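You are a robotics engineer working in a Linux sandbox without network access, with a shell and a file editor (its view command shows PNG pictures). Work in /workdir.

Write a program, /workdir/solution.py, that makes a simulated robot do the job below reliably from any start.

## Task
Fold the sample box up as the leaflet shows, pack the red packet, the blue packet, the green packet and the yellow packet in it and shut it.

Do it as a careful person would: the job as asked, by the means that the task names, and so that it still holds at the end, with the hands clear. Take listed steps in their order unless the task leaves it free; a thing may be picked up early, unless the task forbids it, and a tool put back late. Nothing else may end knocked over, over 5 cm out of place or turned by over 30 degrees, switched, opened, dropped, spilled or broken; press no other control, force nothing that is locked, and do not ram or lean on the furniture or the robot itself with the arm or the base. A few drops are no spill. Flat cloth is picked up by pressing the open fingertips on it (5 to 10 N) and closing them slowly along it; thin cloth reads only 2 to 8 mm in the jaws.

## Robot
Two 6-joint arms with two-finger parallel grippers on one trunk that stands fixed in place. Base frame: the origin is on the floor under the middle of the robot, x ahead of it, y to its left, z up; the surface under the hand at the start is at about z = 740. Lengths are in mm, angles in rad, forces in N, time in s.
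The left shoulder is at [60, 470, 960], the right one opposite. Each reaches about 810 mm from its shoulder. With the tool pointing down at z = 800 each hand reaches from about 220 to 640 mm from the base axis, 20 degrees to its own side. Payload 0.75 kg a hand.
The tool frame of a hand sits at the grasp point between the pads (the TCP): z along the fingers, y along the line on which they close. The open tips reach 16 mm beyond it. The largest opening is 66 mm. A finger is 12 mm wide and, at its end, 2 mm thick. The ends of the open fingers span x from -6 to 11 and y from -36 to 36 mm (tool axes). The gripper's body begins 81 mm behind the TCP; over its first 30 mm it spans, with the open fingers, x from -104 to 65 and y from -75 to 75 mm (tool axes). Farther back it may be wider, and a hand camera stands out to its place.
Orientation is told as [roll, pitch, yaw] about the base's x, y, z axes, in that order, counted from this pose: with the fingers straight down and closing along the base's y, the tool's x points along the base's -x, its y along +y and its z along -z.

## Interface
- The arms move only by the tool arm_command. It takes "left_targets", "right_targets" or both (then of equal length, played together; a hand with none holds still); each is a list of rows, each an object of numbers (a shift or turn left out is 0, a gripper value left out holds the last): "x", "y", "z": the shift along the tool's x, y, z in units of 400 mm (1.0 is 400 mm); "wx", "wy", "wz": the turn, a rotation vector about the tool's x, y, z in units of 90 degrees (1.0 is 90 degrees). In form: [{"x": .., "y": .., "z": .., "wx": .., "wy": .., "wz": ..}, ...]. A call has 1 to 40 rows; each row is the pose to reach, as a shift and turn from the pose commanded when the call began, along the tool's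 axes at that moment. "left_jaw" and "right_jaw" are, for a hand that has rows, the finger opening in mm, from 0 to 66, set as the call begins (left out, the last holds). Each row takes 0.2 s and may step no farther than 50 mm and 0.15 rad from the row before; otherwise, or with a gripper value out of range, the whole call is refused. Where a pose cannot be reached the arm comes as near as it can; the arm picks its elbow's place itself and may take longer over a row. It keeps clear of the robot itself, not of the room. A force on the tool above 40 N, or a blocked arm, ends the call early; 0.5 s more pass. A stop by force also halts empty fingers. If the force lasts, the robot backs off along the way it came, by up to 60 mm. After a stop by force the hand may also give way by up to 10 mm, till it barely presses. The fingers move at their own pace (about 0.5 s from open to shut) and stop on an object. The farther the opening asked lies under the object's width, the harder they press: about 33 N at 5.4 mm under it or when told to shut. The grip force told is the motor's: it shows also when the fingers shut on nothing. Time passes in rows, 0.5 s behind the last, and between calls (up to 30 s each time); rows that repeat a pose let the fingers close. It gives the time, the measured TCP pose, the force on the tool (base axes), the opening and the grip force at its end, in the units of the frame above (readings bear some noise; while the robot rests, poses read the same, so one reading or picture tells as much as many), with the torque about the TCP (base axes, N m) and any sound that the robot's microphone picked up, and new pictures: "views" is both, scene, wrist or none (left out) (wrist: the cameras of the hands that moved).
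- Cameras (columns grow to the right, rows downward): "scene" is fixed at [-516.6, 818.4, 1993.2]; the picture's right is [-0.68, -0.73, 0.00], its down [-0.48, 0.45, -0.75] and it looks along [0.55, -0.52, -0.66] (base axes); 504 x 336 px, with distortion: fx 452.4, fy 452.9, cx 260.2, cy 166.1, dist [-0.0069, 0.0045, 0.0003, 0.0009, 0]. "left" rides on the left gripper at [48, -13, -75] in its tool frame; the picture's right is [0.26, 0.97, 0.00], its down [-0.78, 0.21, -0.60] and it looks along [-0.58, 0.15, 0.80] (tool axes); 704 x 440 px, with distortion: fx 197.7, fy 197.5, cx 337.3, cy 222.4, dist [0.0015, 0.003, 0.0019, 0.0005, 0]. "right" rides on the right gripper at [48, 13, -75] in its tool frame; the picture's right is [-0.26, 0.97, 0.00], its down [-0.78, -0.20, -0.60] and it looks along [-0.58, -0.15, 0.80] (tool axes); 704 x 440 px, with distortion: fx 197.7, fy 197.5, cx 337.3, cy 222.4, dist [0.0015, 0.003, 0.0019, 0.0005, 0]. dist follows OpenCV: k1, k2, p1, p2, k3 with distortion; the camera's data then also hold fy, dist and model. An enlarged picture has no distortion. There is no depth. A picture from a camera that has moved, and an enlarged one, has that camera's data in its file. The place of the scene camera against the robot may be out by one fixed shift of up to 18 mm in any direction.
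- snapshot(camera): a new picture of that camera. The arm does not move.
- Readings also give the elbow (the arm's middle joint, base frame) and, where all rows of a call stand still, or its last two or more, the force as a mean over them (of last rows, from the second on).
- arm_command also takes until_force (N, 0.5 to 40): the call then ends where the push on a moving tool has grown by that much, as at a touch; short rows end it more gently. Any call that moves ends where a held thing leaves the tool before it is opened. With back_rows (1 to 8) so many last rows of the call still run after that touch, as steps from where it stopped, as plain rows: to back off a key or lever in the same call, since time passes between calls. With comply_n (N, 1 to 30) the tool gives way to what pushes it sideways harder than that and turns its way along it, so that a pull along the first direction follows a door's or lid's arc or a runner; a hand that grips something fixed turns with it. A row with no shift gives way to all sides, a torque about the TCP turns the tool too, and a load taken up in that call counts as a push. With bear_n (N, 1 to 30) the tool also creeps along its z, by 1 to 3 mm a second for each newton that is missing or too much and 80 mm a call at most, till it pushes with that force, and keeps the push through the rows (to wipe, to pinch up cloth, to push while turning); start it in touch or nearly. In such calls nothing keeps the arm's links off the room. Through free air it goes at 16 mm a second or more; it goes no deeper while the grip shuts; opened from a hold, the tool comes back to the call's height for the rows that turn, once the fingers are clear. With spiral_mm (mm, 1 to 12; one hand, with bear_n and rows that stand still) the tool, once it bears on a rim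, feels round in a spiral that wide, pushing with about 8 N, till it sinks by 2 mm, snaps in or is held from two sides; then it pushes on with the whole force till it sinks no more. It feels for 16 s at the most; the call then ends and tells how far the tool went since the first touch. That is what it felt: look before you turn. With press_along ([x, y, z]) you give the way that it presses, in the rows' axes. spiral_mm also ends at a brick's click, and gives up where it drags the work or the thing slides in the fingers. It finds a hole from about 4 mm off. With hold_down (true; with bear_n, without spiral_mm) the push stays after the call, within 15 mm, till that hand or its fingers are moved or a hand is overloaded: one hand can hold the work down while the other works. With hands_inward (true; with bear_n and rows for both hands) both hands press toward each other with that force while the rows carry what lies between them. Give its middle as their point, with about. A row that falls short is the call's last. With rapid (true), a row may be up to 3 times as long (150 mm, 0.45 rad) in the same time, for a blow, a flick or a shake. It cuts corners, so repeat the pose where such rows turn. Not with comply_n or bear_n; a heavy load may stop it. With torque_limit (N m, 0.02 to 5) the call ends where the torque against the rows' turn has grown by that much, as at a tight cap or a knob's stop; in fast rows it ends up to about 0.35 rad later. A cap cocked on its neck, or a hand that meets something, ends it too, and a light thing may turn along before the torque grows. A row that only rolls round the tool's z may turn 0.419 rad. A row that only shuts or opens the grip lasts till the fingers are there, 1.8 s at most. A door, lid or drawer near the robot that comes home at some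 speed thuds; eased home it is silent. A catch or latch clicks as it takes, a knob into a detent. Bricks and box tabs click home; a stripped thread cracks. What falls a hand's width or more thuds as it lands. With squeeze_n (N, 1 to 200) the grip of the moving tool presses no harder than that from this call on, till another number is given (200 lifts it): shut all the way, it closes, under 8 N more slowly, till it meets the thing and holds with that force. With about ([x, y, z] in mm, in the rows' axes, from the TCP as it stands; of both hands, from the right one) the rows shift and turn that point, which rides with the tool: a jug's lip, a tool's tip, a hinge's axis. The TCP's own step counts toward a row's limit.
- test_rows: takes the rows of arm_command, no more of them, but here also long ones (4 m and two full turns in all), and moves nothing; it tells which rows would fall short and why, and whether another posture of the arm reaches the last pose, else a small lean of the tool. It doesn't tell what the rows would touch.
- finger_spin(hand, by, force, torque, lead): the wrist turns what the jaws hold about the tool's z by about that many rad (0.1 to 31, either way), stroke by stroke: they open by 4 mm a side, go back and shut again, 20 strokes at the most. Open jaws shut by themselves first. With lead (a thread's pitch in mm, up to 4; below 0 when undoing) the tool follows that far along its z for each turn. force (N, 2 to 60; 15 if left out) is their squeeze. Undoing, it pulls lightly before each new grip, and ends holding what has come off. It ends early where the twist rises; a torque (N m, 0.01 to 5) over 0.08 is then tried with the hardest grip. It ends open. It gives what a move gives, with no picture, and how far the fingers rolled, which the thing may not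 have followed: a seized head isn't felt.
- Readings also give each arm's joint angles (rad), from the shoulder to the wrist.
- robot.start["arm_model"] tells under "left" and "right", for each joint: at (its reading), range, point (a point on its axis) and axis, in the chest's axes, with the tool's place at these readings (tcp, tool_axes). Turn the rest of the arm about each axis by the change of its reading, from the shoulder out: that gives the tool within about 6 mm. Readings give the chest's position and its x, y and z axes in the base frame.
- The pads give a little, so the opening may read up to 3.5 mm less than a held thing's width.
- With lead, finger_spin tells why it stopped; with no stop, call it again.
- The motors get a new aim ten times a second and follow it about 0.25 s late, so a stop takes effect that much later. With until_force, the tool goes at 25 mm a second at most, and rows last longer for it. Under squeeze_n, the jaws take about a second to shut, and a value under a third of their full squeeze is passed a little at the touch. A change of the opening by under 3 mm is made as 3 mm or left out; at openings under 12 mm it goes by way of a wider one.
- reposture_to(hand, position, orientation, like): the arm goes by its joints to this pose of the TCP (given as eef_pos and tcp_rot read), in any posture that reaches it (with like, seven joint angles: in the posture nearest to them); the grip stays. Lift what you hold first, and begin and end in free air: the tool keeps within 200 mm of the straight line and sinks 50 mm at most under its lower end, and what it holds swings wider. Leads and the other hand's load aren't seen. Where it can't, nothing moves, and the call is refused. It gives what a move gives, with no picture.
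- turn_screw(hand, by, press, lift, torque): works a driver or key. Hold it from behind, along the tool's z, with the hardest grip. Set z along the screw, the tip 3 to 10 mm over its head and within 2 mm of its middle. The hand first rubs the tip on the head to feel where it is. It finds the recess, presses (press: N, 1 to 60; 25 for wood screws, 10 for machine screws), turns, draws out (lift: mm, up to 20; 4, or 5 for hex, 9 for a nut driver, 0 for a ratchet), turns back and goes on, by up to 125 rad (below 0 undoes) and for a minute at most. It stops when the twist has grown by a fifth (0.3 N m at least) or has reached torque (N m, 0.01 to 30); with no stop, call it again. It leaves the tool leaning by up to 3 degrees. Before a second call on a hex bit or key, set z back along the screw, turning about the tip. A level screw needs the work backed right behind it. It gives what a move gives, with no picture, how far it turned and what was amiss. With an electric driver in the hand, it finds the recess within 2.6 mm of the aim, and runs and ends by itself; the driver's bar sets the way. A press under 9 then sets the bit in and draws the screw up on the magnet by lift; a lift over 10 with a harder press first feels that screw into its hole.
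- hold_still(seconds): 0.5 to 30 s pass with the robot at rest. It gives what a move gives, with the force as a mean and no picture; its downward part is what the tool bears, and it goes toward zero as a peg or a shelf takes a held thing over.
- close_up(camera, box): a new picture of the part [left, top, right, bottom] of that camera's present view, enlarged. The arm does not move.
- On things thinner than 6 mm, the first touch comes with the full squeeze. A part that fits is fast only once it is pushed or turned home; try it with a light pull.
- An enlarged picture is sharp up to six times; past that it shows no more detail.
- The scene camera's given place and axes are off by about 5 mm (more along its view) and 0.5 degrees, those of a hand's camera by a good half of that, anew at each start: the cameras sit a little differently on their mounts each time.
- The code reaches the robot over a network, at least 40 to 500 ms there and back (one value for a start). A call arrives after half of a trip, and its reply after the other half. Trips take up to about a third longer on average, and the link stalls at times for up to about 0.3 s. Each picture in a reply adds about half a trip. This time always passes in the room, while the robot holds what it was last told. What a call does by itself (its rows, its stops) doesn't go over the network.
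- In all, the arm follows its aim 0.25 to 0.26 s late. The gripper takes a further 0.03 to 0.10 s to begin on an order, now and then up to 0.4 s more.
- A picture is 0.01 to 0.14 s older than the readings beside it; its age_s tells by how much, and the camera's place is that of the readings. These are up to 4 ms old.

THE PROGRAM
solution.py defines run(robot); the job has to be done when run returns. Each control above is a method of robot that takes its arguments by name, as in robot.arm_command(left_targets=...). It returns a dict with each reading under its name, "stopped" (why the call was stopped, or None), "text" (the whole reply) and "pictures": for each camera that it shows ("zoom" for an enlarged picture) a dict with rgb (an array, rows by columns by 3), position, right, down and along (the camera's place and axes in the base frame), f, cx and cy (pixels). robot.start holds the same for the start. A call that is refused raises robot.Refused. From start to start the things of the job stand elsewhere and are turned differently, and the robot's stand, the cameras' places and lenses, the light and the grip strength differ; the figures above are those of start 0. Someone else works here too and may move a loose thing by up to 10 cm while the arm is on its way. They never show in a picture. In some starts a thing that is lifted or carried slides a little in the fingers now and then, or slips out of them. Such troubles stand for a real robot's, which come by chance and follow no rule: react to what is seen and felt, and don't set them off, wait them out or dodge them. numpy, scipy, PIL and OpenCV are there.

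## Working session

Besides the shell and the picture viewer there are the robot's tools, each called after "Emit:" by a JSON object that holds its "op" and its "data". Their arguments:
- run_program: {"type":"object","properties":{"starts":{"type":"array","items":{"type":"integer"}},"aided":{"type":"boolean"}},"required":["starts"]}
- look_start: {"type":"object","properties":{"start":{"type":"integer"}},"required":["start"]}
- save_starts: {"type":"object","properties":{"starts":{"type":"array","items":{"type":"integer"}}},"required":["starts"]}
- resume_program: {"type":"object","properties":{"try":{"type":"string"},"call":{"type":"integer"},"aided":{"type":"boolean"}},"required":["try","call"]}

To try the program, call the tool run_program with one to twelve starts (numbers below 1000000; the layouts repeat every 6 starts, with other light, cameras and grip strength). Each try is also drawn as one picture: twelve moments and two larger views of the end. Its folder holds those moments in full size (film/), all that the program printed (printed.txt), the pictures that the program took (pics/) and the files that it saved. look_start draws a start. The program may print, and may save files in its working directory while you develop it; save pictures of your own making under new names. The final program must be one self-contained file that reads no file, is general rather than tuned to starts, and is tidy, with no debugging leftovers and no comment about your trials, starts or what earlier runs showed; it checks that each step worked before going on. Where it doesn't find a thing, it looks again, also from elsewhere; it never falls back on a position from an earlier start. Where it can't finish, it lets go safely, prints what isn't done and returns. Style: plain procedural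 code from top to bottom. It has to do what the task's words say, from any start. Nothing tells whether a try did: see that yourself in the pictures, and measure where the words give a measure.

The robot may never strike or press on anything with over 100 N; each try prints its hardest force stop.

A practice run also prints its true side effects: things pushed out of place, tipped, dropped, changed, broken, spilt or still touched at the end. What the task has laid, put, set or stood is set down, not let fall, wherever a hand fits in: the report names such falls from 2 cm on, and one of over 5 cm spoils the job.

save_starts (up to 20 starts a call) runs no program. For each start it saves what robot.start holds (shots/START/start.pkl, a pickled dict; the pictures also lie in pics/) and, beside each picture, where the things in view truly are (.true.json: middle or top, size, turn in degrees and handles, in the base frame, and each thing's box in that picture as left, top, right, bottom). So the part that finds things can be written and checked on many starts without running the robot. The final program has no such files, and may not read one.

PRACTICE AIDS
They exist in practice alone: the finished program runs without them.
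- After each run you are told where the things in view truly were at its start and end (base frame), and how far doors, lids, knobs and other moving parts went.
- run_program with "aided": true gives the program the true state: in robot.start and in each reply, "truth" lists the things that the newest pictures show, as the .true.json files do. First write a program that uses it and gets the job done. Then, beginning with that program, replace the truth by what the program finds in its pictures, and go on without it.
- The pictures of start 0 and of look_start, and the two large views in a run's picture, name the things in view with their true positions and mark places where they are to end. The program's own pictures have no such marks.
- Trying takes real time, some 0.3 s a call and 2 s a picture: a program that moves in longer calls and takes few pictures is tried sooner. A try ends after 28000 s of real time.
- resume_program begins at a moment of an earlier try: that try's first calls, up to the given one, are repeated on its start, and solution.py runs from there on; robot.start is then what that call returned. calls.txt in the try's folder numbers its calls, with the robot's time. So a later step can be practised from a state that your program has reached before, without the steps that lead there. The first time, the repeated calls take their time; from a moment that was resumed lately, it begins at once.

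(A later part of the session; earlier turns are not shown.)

```bash
cd /workdir && cat dev/s5.py
```

```text
# ---------------------------------------------------------------- the packets

LOOKOUTS = (("right", 400, -280), ("right", 530, -280), ("right", 450, -50), ("left", 450, 100), ("right", 450, -450))
SLOTS = [(43, 33), (-43, 33), (43, -24), (-43, -24)]


def look_down(h, x, y):
    park(HANDS[h == "left"])
    travel(h, camera_at(h, np.array([x - 70, y, TABLE + 320]), np.array([x, y, TABLE])), jaw=6)
    return take_view(h)


def survey(colours):
    """Finds packets, looking from one place after another until each has been seen well."""
    seen = {colour: [] for colour in colours}
    for h, x, y in LOOKOUTS:
        view = look_down(h, x, y)
        keep([view], ("packets",))  #dev
        for colour in colours:
            seen[colour] += filter(None, [find_packet(colour, view)])
        if all(any(p["match"] > 0.5 for p in found) for found in seen.values()):
            break
    for colour in colours:
        packets[colour] = max(seen[colour], key=lambda p: p["match"], default=None) or find_packet(colour, take_view("scene"))
        if not packets[colour]:
            del packets[colour]
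            raise RuntimeError(f"the {colour} packet is nowhere to be seen")
        show_packet(colour, f"survey {h} {x} {y}")  #dev


def confirm(h, colour):
    """Looks down at a packet between the open fingers; tells whether it lies where it was thought to."""
    view, expected = take_view(h), packets[colour]["pose"]
    keep([view], ("packets",))  #dev
    seen = find_packet(colour, view)
    if not seen or seen["match"] < 0.2:
        survey([colour])
        return False
    seen["pose"] = min((seen["pose"] @ pose(rz(a)) for a in (0, np.pi)), key=lambda p: abs(diff(p, expected)[5]))
    packets[colour] = seen
    show_packet(colour, "confirm")  #dev
    return seen["match"] > 0.45 and norm(diff(seen["pose"], expected) * np.repeat([1, 50], 3)) < 12


def clearance(colour, place):
    """The gap between a packet, were it at a place, and the nearest other packet."""
    def gap(a, b):
        local = moved(inv(a) @ b, PACKET_CORNERS)[:, :2]
        return (np.maximum(local.min(0), -local.max(0)) - PACKET[:2] / 2).max()

    return min([max(gap(place, p["pose"]), gap(p["pose"], place)) for c, p in packets.items() if c != colour], default=99)


def is_packed(colour, margin=0):
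    corners = moved(inv(box_frame()) @ packets[colour]["pose"], PACKET_CORNERS)
    return (np.abs(corners[:, :2] - (0, 4)) - margin < (94, 72)).all()


def draw_nearer(colour, distance):
    """Pushes a packet towards the right arm with shut fingers."""
    at = packets[colour]["pose"]
    along = at[:3, :2].T @ outward("right", at[:3, 3])
    axis = np.abs(along).argmax()
    behind = at[:3, axis] * np.sign(along[axis])
    face = at[:3, 3] + behind * PACKET[axis] / 2 - 9 * DOWN

    def path(h, lean, flip):
        return [tool(p, between(DOWN, outward(h, p), lean), flip * behind) @ shift(-3.3)
                for p in np.linspace(face + 17 * behind, face + (8 - distance) * behind, 6)]

    around = obstacles()
    h, *style = choose(lambda h, lean, flip: lean / 30 + risk(h, path(h, lean, flip), 0, around),
                       HANDS, range(0, 50, 7), (1, -1))
    park(HANDS[h == "left"])
    travel(h, shift(z=40) @ path(h, *style)[0], jaw=0)
    go(h, path(h, *style)[0], step=10, free=True)
    go(h, path(h, *style)[1:], step=12)
    state("  raked", h)  #dev
    lift_off(h)
    survey([colour])


def move_packet(colour, goal):
    """Picks a packet up across its width, sets it down at the goal and looks where it has got to."""
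    def grip(lean, flip):
        return tool((8 * np.sin(rad(lean)), 0, 11), between(DOWN, np.array([1, 0, 0]), lean), (0, flip, 0)) @ shift(-3.3)

    def cost(h, lean, flip, half_turn):
        ends = packets[colour]["pose"], goal @ pose(rz(half_turn))
        take, leave = (end @ grip(lean, flip) for end in ends)
        poses = [take, leave] + [shift(z=72) @ blend(take, leave, part) for part in np.linspace(0, 1, 7)]
        return risk(h, poses, 60, around) + abs(lean) / 20 + diff(*ends)[5] ** 2 / 4 + (h == "left")

    around, options = obstacles(), (HANDS, (0, -10, 10, -20, 20, -28, 28), (1, -1), (0, np.pi))
    beyond = norm((packets[colour]["pose"][:3, 3] - SHOULDER["right"])[:2]) - 570
    if beyond > 20 and not is_packed(colour, 30) and min(itertools.starmap(cost, itertools.product(*options))) > 6:
        return draw_nearer(colour, min(beyond + 20, 130))
    h, *style, half_turn = choose(cost, *options)
    park(HANDS[h == "left"])
    travel(h, shift(z=55) @ packets[colour]["pose"] @ grip(*style), jaw=66)
    if not confirm(h, colour):
        return
    take, leave = packets[colour]["pose"] @ grip(*style), goal @ pose(rz(half_turn)) @ grip(*style)
    go(h, [shift(z=40) @ take, take], step=12, rest=1, free=True)
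    set_jaw(h, 30, squeeze_n=7)
    state("  grip", h)  #dev
    leave = shift(z=tip(h)[2, 3] - take[2, 3]) @ leave
    for target in (shift(z=72) @ take, shift(z=72) @ leave, shift(z=10) @ leave, shift(z=-1) @ leave):
        arms[h]["laden"] = 41 < width(h) < 53
        if not arms[h]["laden"]:
            set_jaw(h, 60)
            lift_off(h)
            return survey([colour])
        go(h, target, step=np.clip(norm(diff(target, aim(h))[:3]) / 3, 4, 20), rest=1)
        state("  carry", h)  #dev
    arms[h]["laden"] = False
    set_jaw(h, width(h) + 7)
    lift_off(h, 62)
    set_jaw(h, 66)
    packets[colour]["pose"] = goal
    confirm(h, colour)


def in_the_way(place):
    """Whether a packet at a place would lie where the box is folded."""
    x, y, _ = moved(place, PACKET_CORNERS).T
    return (y > np.select([x < 415, x < 535], [-195, -160], -88)).any()


def free_place(colour, view):
    """The nearest place on the cloth that has room for a packet, or None."""
    ground = np.array(list(itertools.product(np.linspace(-33, 33, 7), np.linspace(-20, 20, 5), [0])))
    for x, y in itertools.product(range(400, 641, 5), range(-115, -420, -5)):
        place = shift(x, y, TABLE + 1)
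        if in_the_way(shift(-6, 6) @ place) or clearance(colour, place) < 16:
            continue
        if (sample(view["tone"], project(view, moved(place, ground))[0]) < 0).mean() > 0.95:
            return place
    return None


def clear_table():
    """Moves packets that lie where the box will be folded to free places at the right, as far as there is room."""
    survey(COLOURS)
    for _ in range(16):
        colour = next((c for c in COLOURS if in_the_way(packets[c]["pose"])), None)
        place = free_place(colour, look_down("right", 540, -220)) if colour else None
        if place is None:
            return
        move_packet(colour, place)


def pack():
    """Lays the packets in the box, and looks whether they are all there."""
    places = SLOTS + list(itertools.product((50, -50, 0), range(48, -41, -4)))
    survey(COLOURS)
    for _ in range(24):
        colour = next(itertools.filterfalse(is_packed, COLOURS), None)
        if colour:
            goals = [box_frame() @ shift(x, y, HALF) for x, y in places]
            move_packet(colour, max(goals, key=lambda g: min(clearance(colour, g), 5)))
            continue
        view = look("back", "lid")[-1]
        seen = {c: find_packet(c, view) for c in COLOURS}
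        astray = [c for c, p in seen.items() if not p or norm(diff(p["pose"], packets[c]["pose"])[:2]) > 40]
        if astray:
            survey(astray)
        if all(map(is_packed, COLOURS)):
            return
    raise RuntimeError("the packets would not all go into the box")


# ---------------------------------------------------------------- shutting the box

SHUT_X = -10


def lid_angle():
    """How far the lid has come over: 0 when it lies flat, 180 when it is shut."""
    return box["angle"]["back"] + box["angle"]["lid"]


def brace_front():
    """Sets the right fingers astride the front wall: they hold the box, and the upper one is a ramp for the tuck."""
    def stance(over, flip, jaw=14, height=39):
        return pose(slant(33, over, flip), in_box(SHUT_X, -83.5, height)) @ shift(-3.3, flip * jaw / 2, -1)

    style = choose(lambda over, flip: over / 10 + risk("right", [stance(over, flip, 24)], 24), (0, 5, 10), (1, -1))
    backwards = box_frame()[:3, 1]
    travel("right", shift(*backwards * -25) @ stance(*style, 24, 46), jaw=24)
    # The lower finger nudges the box, so that the upper one comes down inside the wall.
    box["place"] = box["place"] + 4 * backwards
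    go("right", stance(*style, 24, 46), step=6, rest=1, free=True, squeeze_n=200)
    state(" nudged", "right")  #dev
    go("right", stance(*style, 24), step=3, rest=1)
    state(" lowered", "right")  #dev
    go("right", stance(*style), jaw=12, rest=2)
    state(" astride", "right")  #dev
    press("right", 14 * DOWN + 3 * backwards)
    state(" horn", "right")  #dev
    slip = diff(tip("right"), stance(*style))[:3]
    if norm(slip) > 18:
        raise RuntimeError("the fingers missed the front wall")
    box["place"] = box["place"] + slip * (0.7, 0.7, 0)


def pusher(angle, style):
    """The pose of the left hand that has the lid at an angle, and the way that it pushes."""
    lid = box["angle"]["lid"]
    share, spot = 0.15 if lid < 8 else 0.35, np.interp(angle, (60, 125), (270, 245))
    if lid > 45:  # a lid that is already bent far is pushed at its crease, so that the back wall rises first
        share, spot = 0.15, np.interp(angle, (148, 154), (150, 245))
    bent = max(angle - 90, lid + (angle - lid_angle()) * share)
    return touch("lid", {"back": angle - bent, "lid": bent}, slant(*style), (SHUT_X, spot))


def push_lid(angles, style):
    """Returns the angle that the lid has come to."""
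    path, inward = zip(*[pusher(a, style) for a in angles])
    pushes = np.interp(angles, (90, 100, 155, 165), (1.8, 3, 3, 6))[:, None] * inward
    go("left", list(path), push=pushes, step=14, rest=1)
    state(f" {angles[-1]:.0f}")  #dev
    return angles[-1] - diff(aim("left"), tip("left"))[:3] @ inward[-1] / 2


def tuck_in(style):
    """Eases the tuck down the ramp of the right finger, backing off a little where it sticks."""
    for patience in (6, 9):
        for end in (149, 155, 160, *range(164, 181, 2)):
            reached = push_lid([end - 2, end], style)
            if reached > 169:
                return
            if reached < end - patience:
                break
        push_lid(np.linspace(end, min(reached, 154) - 6, 4), style)
    raise RuntimeError("the lid met an obstacle")


def press_home(style):
    """Presses the lid down until its flaps stand on the floor, and lets go."""
    home = pusher(180, style)[0]
    for force in (4, 8, 11, 14, 17):
        go("left", home, push=force * DOWN, step=6, rest=2)
        state(f" home {force}", "left")  #dev
        if tip("left")[2, 3] < home[2, 3] - 6:
            break
    wait(12)
    # Only friction holds the lid, so the finger eases off towards the front and keeps the tuck against the wall.
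    forwards = -box_frame()[:3, 1]
    for ahead, up, part in ((6, 0, 0.6), (10, 0, 0.3), (14, 0, 0), (22, 12, 0)):
        go("left", shift(*ahead * forwards - up * DOWN) @ home, push=part * force * DOWN, step=1.5)
        state(f" ease {ahead}", "left")  #dev
    lift_off("left", 70)


def shut():
    """Pushes the lid over with a finger of the left hand, so that the wings and the tuck slide into the box."""
    tucked, around = lid_angle() > 164, obstacles(with_children("back"))
    if not tucked:
        brace_front()
        if lid_angle() > 110:
            look("back", "lid", hands=["left"])
    start = lid_angle() - 8
    style = choose(lambda *s: (abs(s[0] + 45) + s[1]) / 20 + risk(
        "left", [pusher(a, s)[0] for a in np.linspace(start, 180, 6)], 0, around), (-35, -45, -52), (0, 10, 20), (1, -1))
    first = pusher(start, style)[0]
    travel("left", shift(*box_frame()[:3, 1] * 30) @ first, jaw=0)
    go("left", first, free=True)
    if not tucked:
        push_lid(np.linspace(start, max(start, 143), 16), style)
        tuck_in(style)
        go("right", aim("right"), push=np.zeros(3))
        go("right", aim("right") @ shift(z=-40), jaw=width("right") + 5, step=10, free=True)
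        state(" horn out")  #dev
    press_home(style)
    box["angle"].update(back=89, lid=92)
    look("back", "lid")
    if lid_angle() > 160:  # a small gap shows only from low down
        travel("left", camera_at("left", in_box(0, 250, 180), in_box(0, -20, 50)))
        view = take_view("left")
        keep([view], ("back", "lid"))  #dev
        box["angle"].update(max(({"back": 88, "lid": a} for a in range(92, 64, -1)),
                                key=lambda angles: view["tone"][render(view, panel_frames(angles)) > 0].sum()))
        compare("low", mismatch([view]))  #dev
        park("left")
    if lid_angle() < 178:
        raise RuntimeError("the lid did not stay shut")


# ---------------------------------------------------------------- the job

def let_go():
    """Sets down a packet that is in the fingers, opens them and draws both hands back."""
    for h in HANDS[::-1]:
        arms[h]["q"] = joints(h)
        if arms[h].pop("laden", False):
            send({h: [shift(z=TABLE + 12 - tip(h)[2, 3]) @ command(h)]}, until_force=8)
        if tip(h)[2, 3] < TABLE + 230:
            go(h, tip(h), push=np.zeros(3), jaw=width(h) + 20, rest=2)
            ways = [shift(z=up) @ aim(h) @ shift(z=-back) for up, back in ((15, 45), (0, 45), (40, 0))]
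            go(h, min(ways, key=lambda p: strain(h, p, 30) == np.inf), step=12)
    park_all()


def attempt(step, place, loose, *arguments):
    """Does a step with the box at a place. After a mishap it lets go, looks at the box and begins the step anew."""
    for retry in range(4):
        try:
            if retry:
                let_go()
                if arms["right"]["sightings"]:
                    look(*loose)
            if place is not None:
                carry(place)
            step(*arguments)
            return True
        except (RuntimeError, link["robot"].Refused) as mishap:
            print(f"{step.__name__}: {mishap}")
            log("MISHAP", step.__name__, mishap, f"c{D['calls']}")  #dev
            state("  mishap")  #dev
    return False


def run(robot):
    link.update(robot=robot, reply=robot.start)
    start_arms()
    # Where the box has to lie for the arms to reach it from the sides that each step needs.
    for_sides, for_front, for_wings, for_lid, for_packing = (np.array([x, y, rad(yaw)]) for x, y, yaw in (
        (415, 120, 22), (418, 45, 0), (472, 0, 15), (420, 20, 0), (410, -25, 15)))
    steps = [
        ("find the blank", find_blank, None, []),
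        ("clear a place for it", clear_table, None, []),
        ("lay it within reach", lay_blank, None, [], for_sides),
        ("fold up the far side", stand_up, for_sides, ["far side"], "far side", 139, for_sides),
        ("fold up the near side", stand_up, for_sides, ["near side"], "near side", 139, for_sides),
        ("fold in the front ears", fold_ears, for_front, ["near front ear", "far front ear"], "right", "front"),
        ("fold in the back ears", fold_ears, for_front, ["near back ear", "far back ear"], "left", "back"),
        ("roll the front wall", lock_front, for_front, ["front"]),
        ("crease the far wing", stand_up, for_wings, ["far wing"], "far wing", 147, for_wings),
        ("crease the near wing", stand_up, for_wings, ["near wing"], "near wing", 147, for_wings),
        ("crease the tuck", stand_up, for_wings, ["tuck"], "tuck", 143, for_wings),
        ("raise the lid", raise_lid, for_lid, ["back", "lid"]),
        ("pack the packets", pack, for_packing, ["back", "lid"]),
        ("shut the box", shut, for_packing, ["back", "lid"]),
    ]
    for i, (_, *step) in enumerate(steps):
        if i < D.get("step", 0): continue  #dev
        D["step"] = i; log("=== STEP", i, steps[i][0]); checkpoint(f"{i:02d}")  #dev
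        if not attempt(*step):
            print("Not done:", "; ".join(s[0] for s in steps[i:]))
            log("NOT DONE", steps[i][0])  #dev
            attempt(let_go, None, [])
            return
    print("The box is folded, packed and shut.")
    log("DONE")  #dev
```

```bash
cd /workdir && cat dev/s1.py
```

```text
"""Folds the sample box, packs the four packets in it and shuts it.

Lengths are in mm. A pose is a 4x4 matrix; a hand's pose is that of the point between its fingertips.
The box frame sits in the middle of the floor panel, with y towards the lid and x across.
"""
import itertools

import cv2
import numpy as np
from scipy.spatial.transform import Rotation

rad, inv, norm = np.radians, np.linalg.inv, np.linalg.norm
HANDS = ("left", "right")
COLOURS = ("red", "blue", "green", "yellow")
TABLE = 740.0
DOWN = np.array([0, 0, -1.0])

link = {"clicks": 0}                # the robot, its last reply and the clicks that it has heard
arms = {h: {} for h in HANDS}       # calibration and present command of each arm
box = {"place": None, "angle": {}}  # x, y and yaw of the box; the angle of each crease in degrees
packets = {}                        # pose of each packet, and how well it matched its picture


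# ---------------------------------------------------------------- geometry

def rx(a):
    c, s = np.cos(a), np.sin(a)
    return np.array([[1, 0, 0], [0, c, -s], [0, s, c]])


def ry(a):
    c, s = np.cos(a), np.sin(a)
    return np.array([[c, 0, s], [0, 1, 0], [-s, 0, c]])


def rz(a):
    c, s = np.cos(a), np.sin(a)
    return np.array([[c, -s, 0], [s, c, 0], [0, 0, 1]])


def pose(axes, position=(0, 0, 0)):
    m = np.eye(4)
    m[:3, :3], m[:3, 3] = axes, position
    return m


def shift(x=0, y=0, z=0):
    return pose(np.eye(3), (x, y, z))


def moved(m, points):
    return np.asarray(points, float) @ m[:3, :3].T + m[:3, 3]


def twist(v, about=np.zeros(3)):
    """The motion that turns by the rotation vector v[3:] about a point and shifts by v[:3]."""
    r = Rotation.from_rotvec(v[3:6]).as_matrix()
    return pose(r, v[:3] + about - r @ about)


def turn(axis, degrees, about):
    return twist(np.r_[0, 0, 0, axis * rad(degrees)], about)


def diff(a, b):
    return np.r_[a[:3, 3] - b[:3, 3], Rotation.from_matrix(a[:3, :3] @ b[:3, :3].T).as_rotvec()]


def blend(a, b, part):
    return twist(diff(b, a) * part, a[:3, 3]) @ a


def tool(position, pointing, closing):
    z = np.array(pointing, float) / norm(pointing)
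    y = np.array(closing, float) - z * np.dot(closing, z)
    y /= norm(y)
    return pose(np.column_stack([np.cross(y, z), y, z]), position)


def between(a, b, degrees):
    return a * np.cos(rad(degrees)) + b * np.sin(rad(degrees))


# ---------------------------------------------------------------- the arms

SHOULDER = {"left": np.array([60, 470, 960.0]), "right": np.array([60, -470, 960.0])}
MIRROR = {"left": -1, "right": 1}
UPPER_ARM, FOREARM, WRIST_TO_TCP, TCP_TO_TIP = np.array([59.6, 0, 300.0]), 300.0, 199.75, 16.0
LOWEST = np.array([-3.054, -1.815, 0.035, -3.054, -1.8326, -3.054])
HIGHEST = np.array([3.054, 1.2217, 3.107, 3.054, 2.199, 3.054])
STIFFNESS = np.array([55, 280, 240, 80, 120, 30.0])  # N m per rad
UPRIGHT = np.diag([-1.0, 1, -1])
BENCH = np.array([430, 0, TABLE])
# Expected size of the errors in six joint readings, the camera's mount and the arm's mount.
CALIBRATION_SPREAD = np.r_[.025, .012, .012, .06, .04, .06, 2.5, 2.5, 2.5, .004, .004, .004,
                           15, 15, 4, .006, .006, .04]


def linkage(h, q):
    """The TCP pose, the joint axes and a point on each axis."""
    s = MIRROR[h]
    r1 = rz(s * q[0])
    r2 = r1 @ ry(q[1])
    r3 = r2 @ ry(q[2])
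    r4 = r3 @ rz(s * q[3])
    r5 = r4 @ ry(q[4])
    elbow = SHOULDER[h] + r2 @ UPPER_ARM
    wrist = elbow + r3[:, 2] * FOREARM
    axes = np.array([s * r1[:, 2], r1[:, 1], r2[:, 1], s * r3[:, 2], r4[:, 1], s * r5[:, 2]])
    points = np.array([SHOULDER[h], SHOULDER[h], elbow, wrist, wrist, wrist])
    return pose(r5 @ rz(s * q[5]), wrist + r5[:, 2] * WRIST_TO_TCP), axes, points


def forward(h, q):
    return linkage(h, q)[0]


def jacobian(h, q):
    tcp, axes, points = linkage(h, q)
    return np.vstack([np.cross(axes, tcp[:3, 3] - points).T, axes.T])


def inverse(h, tcp):
    s, upper = MIRROR[h], norm(UPPER_ARM)
    x, y, z = tcp[:3, 3] - WRIST_TO_TCP * tcp[:3, 2] - SHOULDER[h]
    c = (x * x + y * y + z * z - upper ** 2 - FOREARM ** 2) / (2 * upper * FOREARM)
    if c > 1:
        return None
    waist, bend, crank = np.arctan2(y, x), np.arccos(c), np.arctan2(UPPER_ARM[0], UPPER_ARM[2])
    lift = np.arctan2(np.hypot(x, y), z) - np.arctan2(FOREARM * np.sin(bend), upper + FOREARM * c)
    w = (rz(waist) @ ry(lift + bend)).T @ tcp[:3, :3]
    return np.array([s * waist, lift - crank, bend + crank, s * np.arctan2(w[1, 2], w[0, 2]),
                     np.arccos(np.clip(w[2, 2], -1, 1)), s * np.arctan2(w[2, 1], -w[2, 0])])


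def gravity(h, q):
    """The torque of the arm's own weight at each joint."""
    tcp, axes, points = linkage(h, q)
    masses = ((0.6 * points[2] + 0.4 * points[1], 0.8, 2), (0.5 * (points[2] + points[3]), 0.75, 3),
              (points[3] + tcp[:3, 2] * 90, 0.8, 6))
    return sum((np.cross(centre - points, DOWN * 9.81e-3 * kg) * axes).sum(1) * (np.arange(6) < carriers)
               for centre, kg, carriers in masses)


def call(name, **arguments):
    reply = getattr(link["robot"], name)(**arguments)
    if "left_eef_pos" in reply:
        link["reply"] = reply
        link["clicks"] += sum(line.count("click") for line in reply["text"].split("\n") if line.startswith("heard"))
    return reply


def width(h):
    return link["reply"][h + "_width"]


def reading(h):
    reply = link["reply"]
    return pose(Rotation.from_euler("xyz", reply[h + "_tcp_rot"]).as_matrix() @ UPRIGHT, reply[h + "_eef_pos"])


def joints(h):
    """The joint readings, refined by the finer reading of the TCP."""
    q = np.array(link["reply"][h + "_joint angles"])[[0, 1, 3, 4, 5, 6]]
    weight = np.repeat([1 / 0.1, 1 / 0.0004], 3)
    j = jacobian(h, q) * weight[:, None]
    return q + np.linalg.solve(j.T @ j + np.eye(6) / 0.0007 ** 2, j.T @ (diff(reading(h), forward(h, q)) * weight))


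def true_tcp(h, q, errors):
    return twist(errors[12:], BENCH) @ forward(h, q + errors[:6])


def camera_pose(h, q, errors):
    return true_tcp(h, q, errors) @ arms[h]["mount"] @ twist(errors[6:12])


def tip_at(h, q):
    return true_tcp(h, q, arms[h]["errors"]) @ shift(z=TCP_TO_TIP)


def tip(h):
    return tip_at(h, joints(h))


def aim(h):
    return tip_at(h, arms[h]["q"])


def joints_for(h, target):
    """The joint readings at which the fingertips truly stand at the target."""
    arm = arms[h]
    q = inverse(h, arm["unmount"] @ target @ shift(z=-TCP_TO_TIP))
    return None if q is None else q - arm["errors"][:6]


def start_arms():
    for h, arm in arms.items():
        q = joints(h)
        # lag: friction band and sag of each joint, and the offset of the robot's own command frame
        lag = np.r_[3.5, 13, 8, 2, 2, 4.5, 0, 2.8, 3, 14, 5, 0, np.zeros(6)] / 1000
        spread = np.r_[1, 2, 2, 1, 1, 1.5, .01, .5, 1, 5, 5, .01, 3000, 3000, 4000, 4, 4, 4] / 1000
        arm.update(q=q, errors=np.zeros(18), unmount=np.eye(4), sightings=[], way=np.zeros(6),
                   push=np.zeros(3), lag=lag, lag_cov=np.diag(spread ** 2),
                   mount=inv(reading(h)) @ picture_pose(link["reply"]["pictures"][h]),
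                   sent=pose(UPRIGHT, forward(h, q - lag[6:12] * gravity(h, q))[:3, 3]))


def command(h):
    """The pose to command so that the soft joints reach their aim and exert the wanted push."""
    arm = arms[h]
    q, lag = arm["q"], arm["lag"]
    tcp, axes, points = linkage(h, q)
    torque = np.cross(axes, moved(tcp, (0, 0, TCP_TO_TIP)) - points) @ arm["push"] / 1000
    lead = lag[:6] * arm["way"] - lag[6:12] * gravity(h, q) + torque / STIFFNESS
    return inv(twist(lag[12:], BENCH)) @ forward(h, q + lead)


def learn_lag(h):
    """Kalman update of the lag model from where a free move came to rest."""
    arm, q = arms[h], joints(h)
    use = np.abs(arm["way"]) > 0.99
    if q[2] < 0.5 or abs(q[4]) < 0.25 or not use.any():
        return
    lever = np.eye(6)
    lever[:3, 3:] = np.cross(np.eye(3), forward(h, q)[:3, 3] - BENCH).T
    model = np.hstack([np.diag(arm["way"]), -np.diag(gravity(h, q)), -np.linalg.solve(jacobian(h, q), lever)])[use]
    miss = (arm["q"] - q)[use]
    noise = np.diag((np.array([2, 3, 5, 4, 4, 4])[use] / 1000) ** 2)
    cov = arm["lag_cov"]
    if miss @ np.linalg.solve(model @ cov @ model.T + noise, miss) > 25:
        cov[12:, 12:] += np.diag([15, 15, 15, .02, .02, .02]) ** 2
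    gain = cov @ model.T @ inv(model @ cov @ model.T + noise)
    arm["lag"] = arm["lag"] + gain @ miss
    arm["lag_cov"] = cov - gain @ model @ cov


def row(origin, target):
    step = diff(inv(origin) @ target, np.eye(4)) / np.repeat([400, np.pi / 2], 3)
    return dict(zip(("x", "y", "z", "wx", "wy", "wz"), step.tolist()))


def resume_after_stop(moving, stopped):
    """A stop or a row that fell short makes the measured pose the commanded one."""
    for h in HANDS if stopped else moving:
        arm, q = arms[h], joints(h)
        if h in moving:
            arm["q"] = q
        if stopped and arm["push"][2] > -6:
            sag = arm["lag"][6:12] * gravity(h, q)
            q = q - np.sign(sag) * np.maximum(np.abs(sag) - arm["lag"][:6], 0)
        arm["sent"] = inv(twist(arm["lag"][12:], BENCH)) @ forward(h, q)
        arm["lag_cov"][12:, 12:] += np.diag([6, 6, 6, .01, .01, .01]) ** 2
    holders = {h: [command(h)] * 2 for h in HANDS if h not in moving}
    if stopped and holders:
        send(holders)


def send(commands, **options):
    """Plays a list of commanded poses for each hand; returns why the move ended early, if it did."""
    rows = {h: [arms[h]["sent"]] for h in commands}
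    for step in zip(*commands.values()):
        ends = {h: (rows[h][-1], target) for h, target in zip(commands, step)}
        parts = 1 + max(int(max(norm(d[:3]) / 46, norm(d[3:]) / 0.14)) for d in (diff(*e) for e in ends.values()))
        for h in commands:
            rows[h] += [blend(*ends[h], (i + 1) / parts) for i in range(parts)]
    for first in range(1, len(rows[next(iter(rows))]), 40):
        batch = {h: rows[h][first:first + 40] for h in rows}
        targets = {h + "_targets": [row(arms[h]["sent"], p) for p in batch[h]] for h in batch}
        reply = call("arm_command", **targets, **options)
        for h in batch:
            arms[h]["sent"] = batch[h][-1]
        if reply["stopped"] or "short" in reply["text"]:
            log("STOP", reply["stopped"], [t for t in reply["text"].split("\n") if "short" in t])  #dev
            resume_after_stop(commands, reply["stopped"])
            return reply["stopped"] or "the arm fell short"
    return None


def go_together(paths, pushes=None, step=28, rate=0.1, rest=0, free=False, **options):
    """Moves the hands through equally long lists of poses, each with the given pushes."""
    pushes = pushes or {}
    commands = {h: [] for h in paths}
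    for i in range(len(next(iter(paths.values())))):
        origin = {h: (aim(h), arms[h]["push"]) for h in paths}
        gaps = [diff(paths[h][i], origin[h][0]) for h in paths]
        parts = max(1, *[int(np.ceil(max(norm(d[:3]) / step, norm(d[3:]) / rate) - 1e-6)) for d in gaps])
        for h, part in itertools.product(paths, np.arange(1, parts + 1) / parts):
            arm, (start, push) = arms[h], origin[h]
            q = joints_for(h, blend(start, paths[h][i], part))
            if q is None or (q < LOWEST).any() or (q > HIGHEST).any():
                for g in paths:
                    arms[g]["q"] = joints(g)
                raise RuntimeError(f"the {h} hand cannot reach there")
            change = q - arm["q"]
            arm["way"] = np.clip(arm["way"] + change / 0.002, -1, 1)
            arm["q"] = q
            if h in pushes:
                arm["push"] = push + (pushes[h][i] - push) * part
            commands[h].append(command(h))
    early = send({h: c + c[-1:] * rest for h, c in commands.items()}, **options)
    if early and "held thing" in early:  # a flap that leaves the fingers does not end the move
        h = next(iter(paths))
        here = np.argmin([norm(diff(p, aim(h)) * np.repeat([1, 100], 3)) for p in paths[h]])
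        on = min(here + 1, len(paths[h]) - 1)
        go_together({g: p[on:] for g, p in paths.items()}, {g: p[on:] for g, p in pushes.items()}, step, rate, rest)
    elif early:
        raise RuntimeError(early)
    elif free:
        for h in paths:
            learn_lag(h)


def go(h, path, push=None, jaw=None, **options):
    """Moves one hand to a pose or through a list of poses."""
    path = path if isinstance(path, list) else [path]
    if jaw is not None:
        options[h + "_jaw"] = float(np.clip(jaw, 0, 66))
    go_together({h: path}, None if push is None else {h: np.broadcast_to(push, (len(path), 3))}, **options)


def set_jaw(h, opening, **options):
    send({h: [arms[h]["sent"]]}, **{h + "_jaw": float(np.clip(opening, 0, 66))}, **options)


def press(h, force):
    arm = arms[h]
    torque = jacobian(h, arm["q"])[:3].T @ force / 1000
    arm["push"], arm["way"] = force, np.where(np.abs(torque) > 0.3, np.sign(torque), arm["way"])
    send({h: [command(h)] * 2})


def wait(seconds):
    call("hold_still", seconds=seconds)


def travel(h, target, jaw=None):
    """Goes up, across by the joints above everything on the table, and down to the target."""
    height = max(TABLE + 110, obstacles()[:, 2].max(initial=0) + 45)

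    def above(p):
        for part in np.linspace(1, 0, 6):
            raised = shift(z=part * max(0, height - p[2, 3])) @ p
            q = joints_for(h, raised)
            if q is not None and q[4] > 0.1 and q[2] > 0.4:
                break
        if q is None:
            raise RuntimeError(f"the {h} hand cannot reach there")
        return raised, q

    (start, a), (_, b) = above(aim(h)), above(target)
    across = [tip_at(h, q) for q in np.linspace(a, b, int(np.abs(b - a).max() / 0.07) + 2)[1:]]
    go(h, [start] + across + [target], push=np.zeros(3), jaw=jaw, step=36, rate=0.12, free=True)


def lift_off(h, height=60):
    go(h, aim(h), push=np.zeros(3))
    go(h, shift(z=height) @ aim(h), free=True)
```

```bash
cd /workdir && cat dev/fl.sh; cat dev/o.sh; sh dev/fl.sh 100; sh dev/fl.sh 090; cat dev/dw.py | head -150
```

```text
# flap results of each try, and mishaps
for d in /workdir/runs/$1*; do printf "%s" $(basename $d); grep -h -E "^(near|far) (side|wing) [0-9-]+ ->|^tuck [0-9-]+ ->" $d/out.txt | awk '{k=$1" "$2; if($1=="tuck"){k="tuck";b=$4}else{b=$5}; if(k!=p){printf " | %s:",k;p=k}; printf " %s",b} END{print ""}'; grep -E "MISHAP|DONE|STOP.*force|Error" $d/out.txt | cut -c1-140; done
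# usage: o.sh [width] [run-prefix] [grep]
if [ -n "$2" ]; then ds=$(ls -d /workdir/runs/$2*); else ds=$(ls -d /workdir/runs/* | tail -1); fi
for d in $ds; do echo "== $(basename $d)"; grep -E -- "${3:-.}" $d/out.txt | cut -c1-${1:-170}; done
100_start54 | far side: 24 69 82 | near side: 30 66 80 | far wing: 40 88 | near wing: -0 6 46 87 | tuck: 27 64 88
MISHAP shut the lid met an obstacle c613
DONE
100_start55 | far side: 24 71 82 | near side: 31 68 81 | far wing: 44 89 | near wing: 36 87 | tuck: 31 63 85
DONE
100_start56 | far side: 30 70 81 | near side: 30 67 80 | far wing: 44 87 | near wing: 42 86 | tuck: 30 70 87
DONE
100_start57 | far side: 29 71 82 | near side: 30 69 81 | far wing: 44 88 | near wing: 10 36 71 | tuck: 40 88
MISHAP shut the lid did not stay shut c585
MISHAP shut the lid did not stay shut c625
MISHAP shut the lid did not stay shut c670
MISHAP shut the lid did not stay shut c703
NOT DONE shut the box
100_start58 | far side: 11 37 82 | near side: 31 66 81 | far wing: 8 35 85 | near wing: 2 28 70 87 | tuck: 1 28 61 90
STOP stopped in row 9 (left hand): the force on the tool passed its limit at 40 N (the readings are from after the stop); the commanded pose
MISHAP lay_blank stopped in row 9 (left hand): the force on the tool passed its limit at 40 N (the readings are from after the stop); the co
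DONE
100_start59 | far side: 28 71 82 | near side: 30 65 81 | far wing: 43 89 | near wing: 41 89 | tuck: 30 60 85
DONE
090_start48 | far side: 29 70 81 | near side: 29 67 80 | far wing: 13 40 86 | near wing: -1 0 0 -1 -2 -1 -1 5 31 70 85 | tuck: 2 28 60 83
DONE
090_start49 | far side: 1 16 43 81 | near side: -0 17 25 72 81 | far wing: 10 39 87 | near wing: 0 -0 0 1 1 4 40 85 | tuck: -0 -1 -0 -1 -1 -1 -1 -1 -1 -0 -2 -2 -4 -3 -3 -4 -3 -4 -4 -4 -3 -3 -4 -4 -4 -3 -2 -3 -3 -2 -2 -4 -4 -4 -4 -2 -3 -2 -3 -2 -3 -2 -3 -4 -4 -4 -4 -4
MISHAP stand_up the tuck would not stand up c701
MISHAP stand_up the tuck would not stand up c871
MISHAP stand_up the tuck would not stand up c1050
MISHAP stand_up the tuck would not stand up c1231
NOT DONE crease the tuck
090_start50 | far side: 25 68 81 | near side: 1 30 66 80 | far wing: 17 29 70 86 | near wing: 32 71 86 | tuck: 28 58 84
DONE
090_start51 | far side: 30 68 82 | near side: 32 66 80 | far wing: 45 88 | near wing: 42 87 | tuck: 20 53 88
DONE
090_start52 | far side: 11 36 83 | near side: 30 66 80 | far wing: 0 26 57 84 | near wing: -1 1 -1 26 73 86 | tuck: 27 70 87
DONE
090_start53 | far side: -0 10 34 61 81 | near side: 28 66 81 | far wing: 25 53 86 | near wing: 28 70 86 | tuck: 17 16 17 18 19 30 65 88
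DONE
"""development wrapper: the final-style code plus logging against the truth"""
import glob,os,pickle,builtins,time,traceback
import numpy as np
np.set_printoptions(precision=1,suppress=True,linewidth=220)
for _f in sorted(glob.glob('/workdir/dev/s[0-9].py')):
    exec(compile(open(_f).read(),_f,'exec'),globals())
D={'truth':{},'calls':0,'shown':{},'n':0,'t0':time.time()}
TN={'near side':'left side','far side':'right side','near front ear':'left front ear','far front ear':'right front ear','near back ear':'left back ear','far back ear':'right back ear','front':'front wall','top':'wall top','inner':'inner wall','back':'back wall','lid':'lid','tuck':'lid flap','near wing':'left lid wing','far wing':'right lid wing'}
SN={n:(''.join(w[0] for w in n.split()) if ' ' in n else n) for n in TN}
def log(*a): builtins.print(*a,file=open('out.txt','a')) if 'runs' in os.getcwd() else builtins.print(*a)
def note(r):
    for t in r.get('truth',[]) or []: D['truth'][t['name']]=dict(t,call=D['calls'])
    return r
class Count:
    def __init__(s,r): s.r=r;s.start=note(r.start);s.Refused=r.Refused
    def __getattr__(s,k):
        def f(**kw):
            D['calls']+=1;return note(getattr(s.r,k)(**kw))
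        return f
def tang(): return {k:D['truth']['sample box '+v]['now'] for k,v in TN.items() if 'sample box '+v in D['truth']}
def tplace():
    b=D['truth']['sample box'];return np.array([*b['centre'][:2],rad(b['yaw'])])
def see(): box['place']=tplace()+D.get('off',0);box['angle'].update(tang())
def _f(v,n=0): return ','.join(f'{x:.{n}f}' for x in v)
def _box():
    if 'sample box' not in D['truth']: return ''
    b=D['truth']['sample box'];now=tang();ch={k:v for k,v in now.items() if abs(v-D['shown'].get(k,0))>0.7};D['shown'].update(ch)
    return ' '.join(f'{SN[k]}={v:.0f}' for k,v in ch.items())+' box '+_f([*b['centre'][:2],b['yaw']])+(f" z{b['centre'][2]:.0f} tilt{b['tilt']}" if b['tilt'] or b['centre'][2]>742 else '')
def state(tag,*hs):
    L=link['reply'];B=box_frame()[:3,:3].T
    log(tag,_box(),*[f"{g[0]}: e {_f(B@diff(tip(g),aim(g))[:3])} F {_f(B@L[g+'_force'])} w{L[g+'_width']:.0f}/{L[g+'_grip_force']:.0f}" for g in hs or HANDS],f"t{L['t']:.0f}",*[l for l in L['text'].split('\n') if 'heard' in l])
def compare(tag,*more):
    if 'off' in D and 'sample box' in D['truth']: return compare2(tag,*more)
    if 'sample box' in D['truth'] and tag=='look': D['off']=box['place']-tplace();log('offset',D['off']*[1,1,57.3])
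    compare2(tag,*more)
def compare2(tag,*more):
    if 'sample box' not in D['truth']: return log(tag,_f(box['place']*[1,1,57.3]),*[np.round(m,2) for m in more],' '.join(f'{SN[k]}={v:.0f}' for k,v in box['angle'].items() if abs(v)>2),f"c{D['calls']}")
    e={k:box['angle'].get(k,0)-v for k,v in tang().items()}
    log(tag,'err',_f((box['place']-tplace()-D.get('off',0))*[1,1,57.3],1),' '.join(f'{SN[k]}{v:+.0f}' for k,v in e.items() if abs(v)>1.5),'|',*[np.round(m,2) for m in more],'|',_box(),f"c{D['calls']} t{link['reply']['t']:.0f} r{time.time()-D['t0']:.0f} cpu{time.process_time():.0f}")
def keep(views,tag):
    pickle.dump(dict(views=[(v['picture'],v['camera']) for v in views],tag=tag,box={'place':box['place'].copy(),'angle':dict(box['angle'])},truth=D['truth'],packets=packets,hands={h:(tip(h),width(h)) for h in HANDS}),open(f"k{D['calls']:04d}.pkl",'wb'))
def checkpoint(name):
    pickle.dump((arms,box,packets,{k:v for k,v in D.items() if k!='t0'},link['reply']),open(f'ck_{name}.pkl','wb'));log('checkpoint',name,'call',D['calls'],f"t{link['reply']['t']:.0f}")
def begin(robot):
    link['robot']=Count(robot);link['reply']=robot.start;start_arms()
def restore(robot,path):
    a,b,p,d,r=pickle.load(open(path,'rb'));arms.update(a);box.update(b);packets.update(p);D.update(d);D['n']=0
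    link['robot']=Count(robot);link['reply']=robot.start if 'left_eef_pos' in robot.start else r
def shot(name,at=(0,0,20),half=170,cam='scene'):
    from PIL import Image
    v=D.get('scene') if cam=='scene' else None
    if v is None:
        v=take_view(cam);v={'picture':{k:x for k,x in v['picture'].items() if k!='rgb'},'camera':v['camera'],'shape':v['tone'].shape}
        if cam=='scene': D['scene']=v
    (u,w),Y=project(v,in_box(*at));s=half*v['picture']['f']/Y[2];H,W=v['shape']
    z=call('close_up',camera=cam,box=[int(b) for b in(max(0,u-1.5*s),max(0,w-s),min(W,u+1.5*s),min(H,w+s))])['pictures']['zoom']
    D['n']+=1;im=z['rgb'].astype(float);im=np.clip(im*110/np.median(im),0,255).astype(np.uint8)
    cv2.putText(im,str(name),(5,20),0,0.6,(255,255,0),2);Image.fromarray(im).save(f"v{D['n']:03d}.png")
def guarded(f):
    def run(robot):
        try: f(robot)
        except Exception: log(traceback.format_exc()[-900:])
    return run
def show_packet(c,tag):
    p=packets[c];t=D['truth'].get(c+' packet');yaw=np.degrees(np.arctan2(p['pose'][1,0],p['pose'][0,0]))
    s=f"  {tag} {c} at {_f([*p['pose'][:2,3],yaw])} match {p['match']:.2f}"
    if t: s+=f" err {_f([*(p['pose'][:2,3]-t['centre'][:2]-np.array(D.get('off',np.zeros(3)))[:2]),(yaw-t['yaw']+90)%180-90],1)} z{t['centre'][2]:.0f} age{D['calls']-t['call']}"
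    log(s,f"c{D['calls']}")
def resume(robot,*paths):
    ts={p:pickle.load(open(p,'rb'))[4]['t'] for p in [f for q in paths for f in glob.glob('/workdir/runs/'+q+'.pkl')]}
    p=min(ts,key=lambda p:abs(ts[p]-robot.start['t']));log('resume',p,round(ts[p]-robot.start['t'],1));restore(robot,p)
def P(x,y,a): return np.array([x,y,rad(a)])
```

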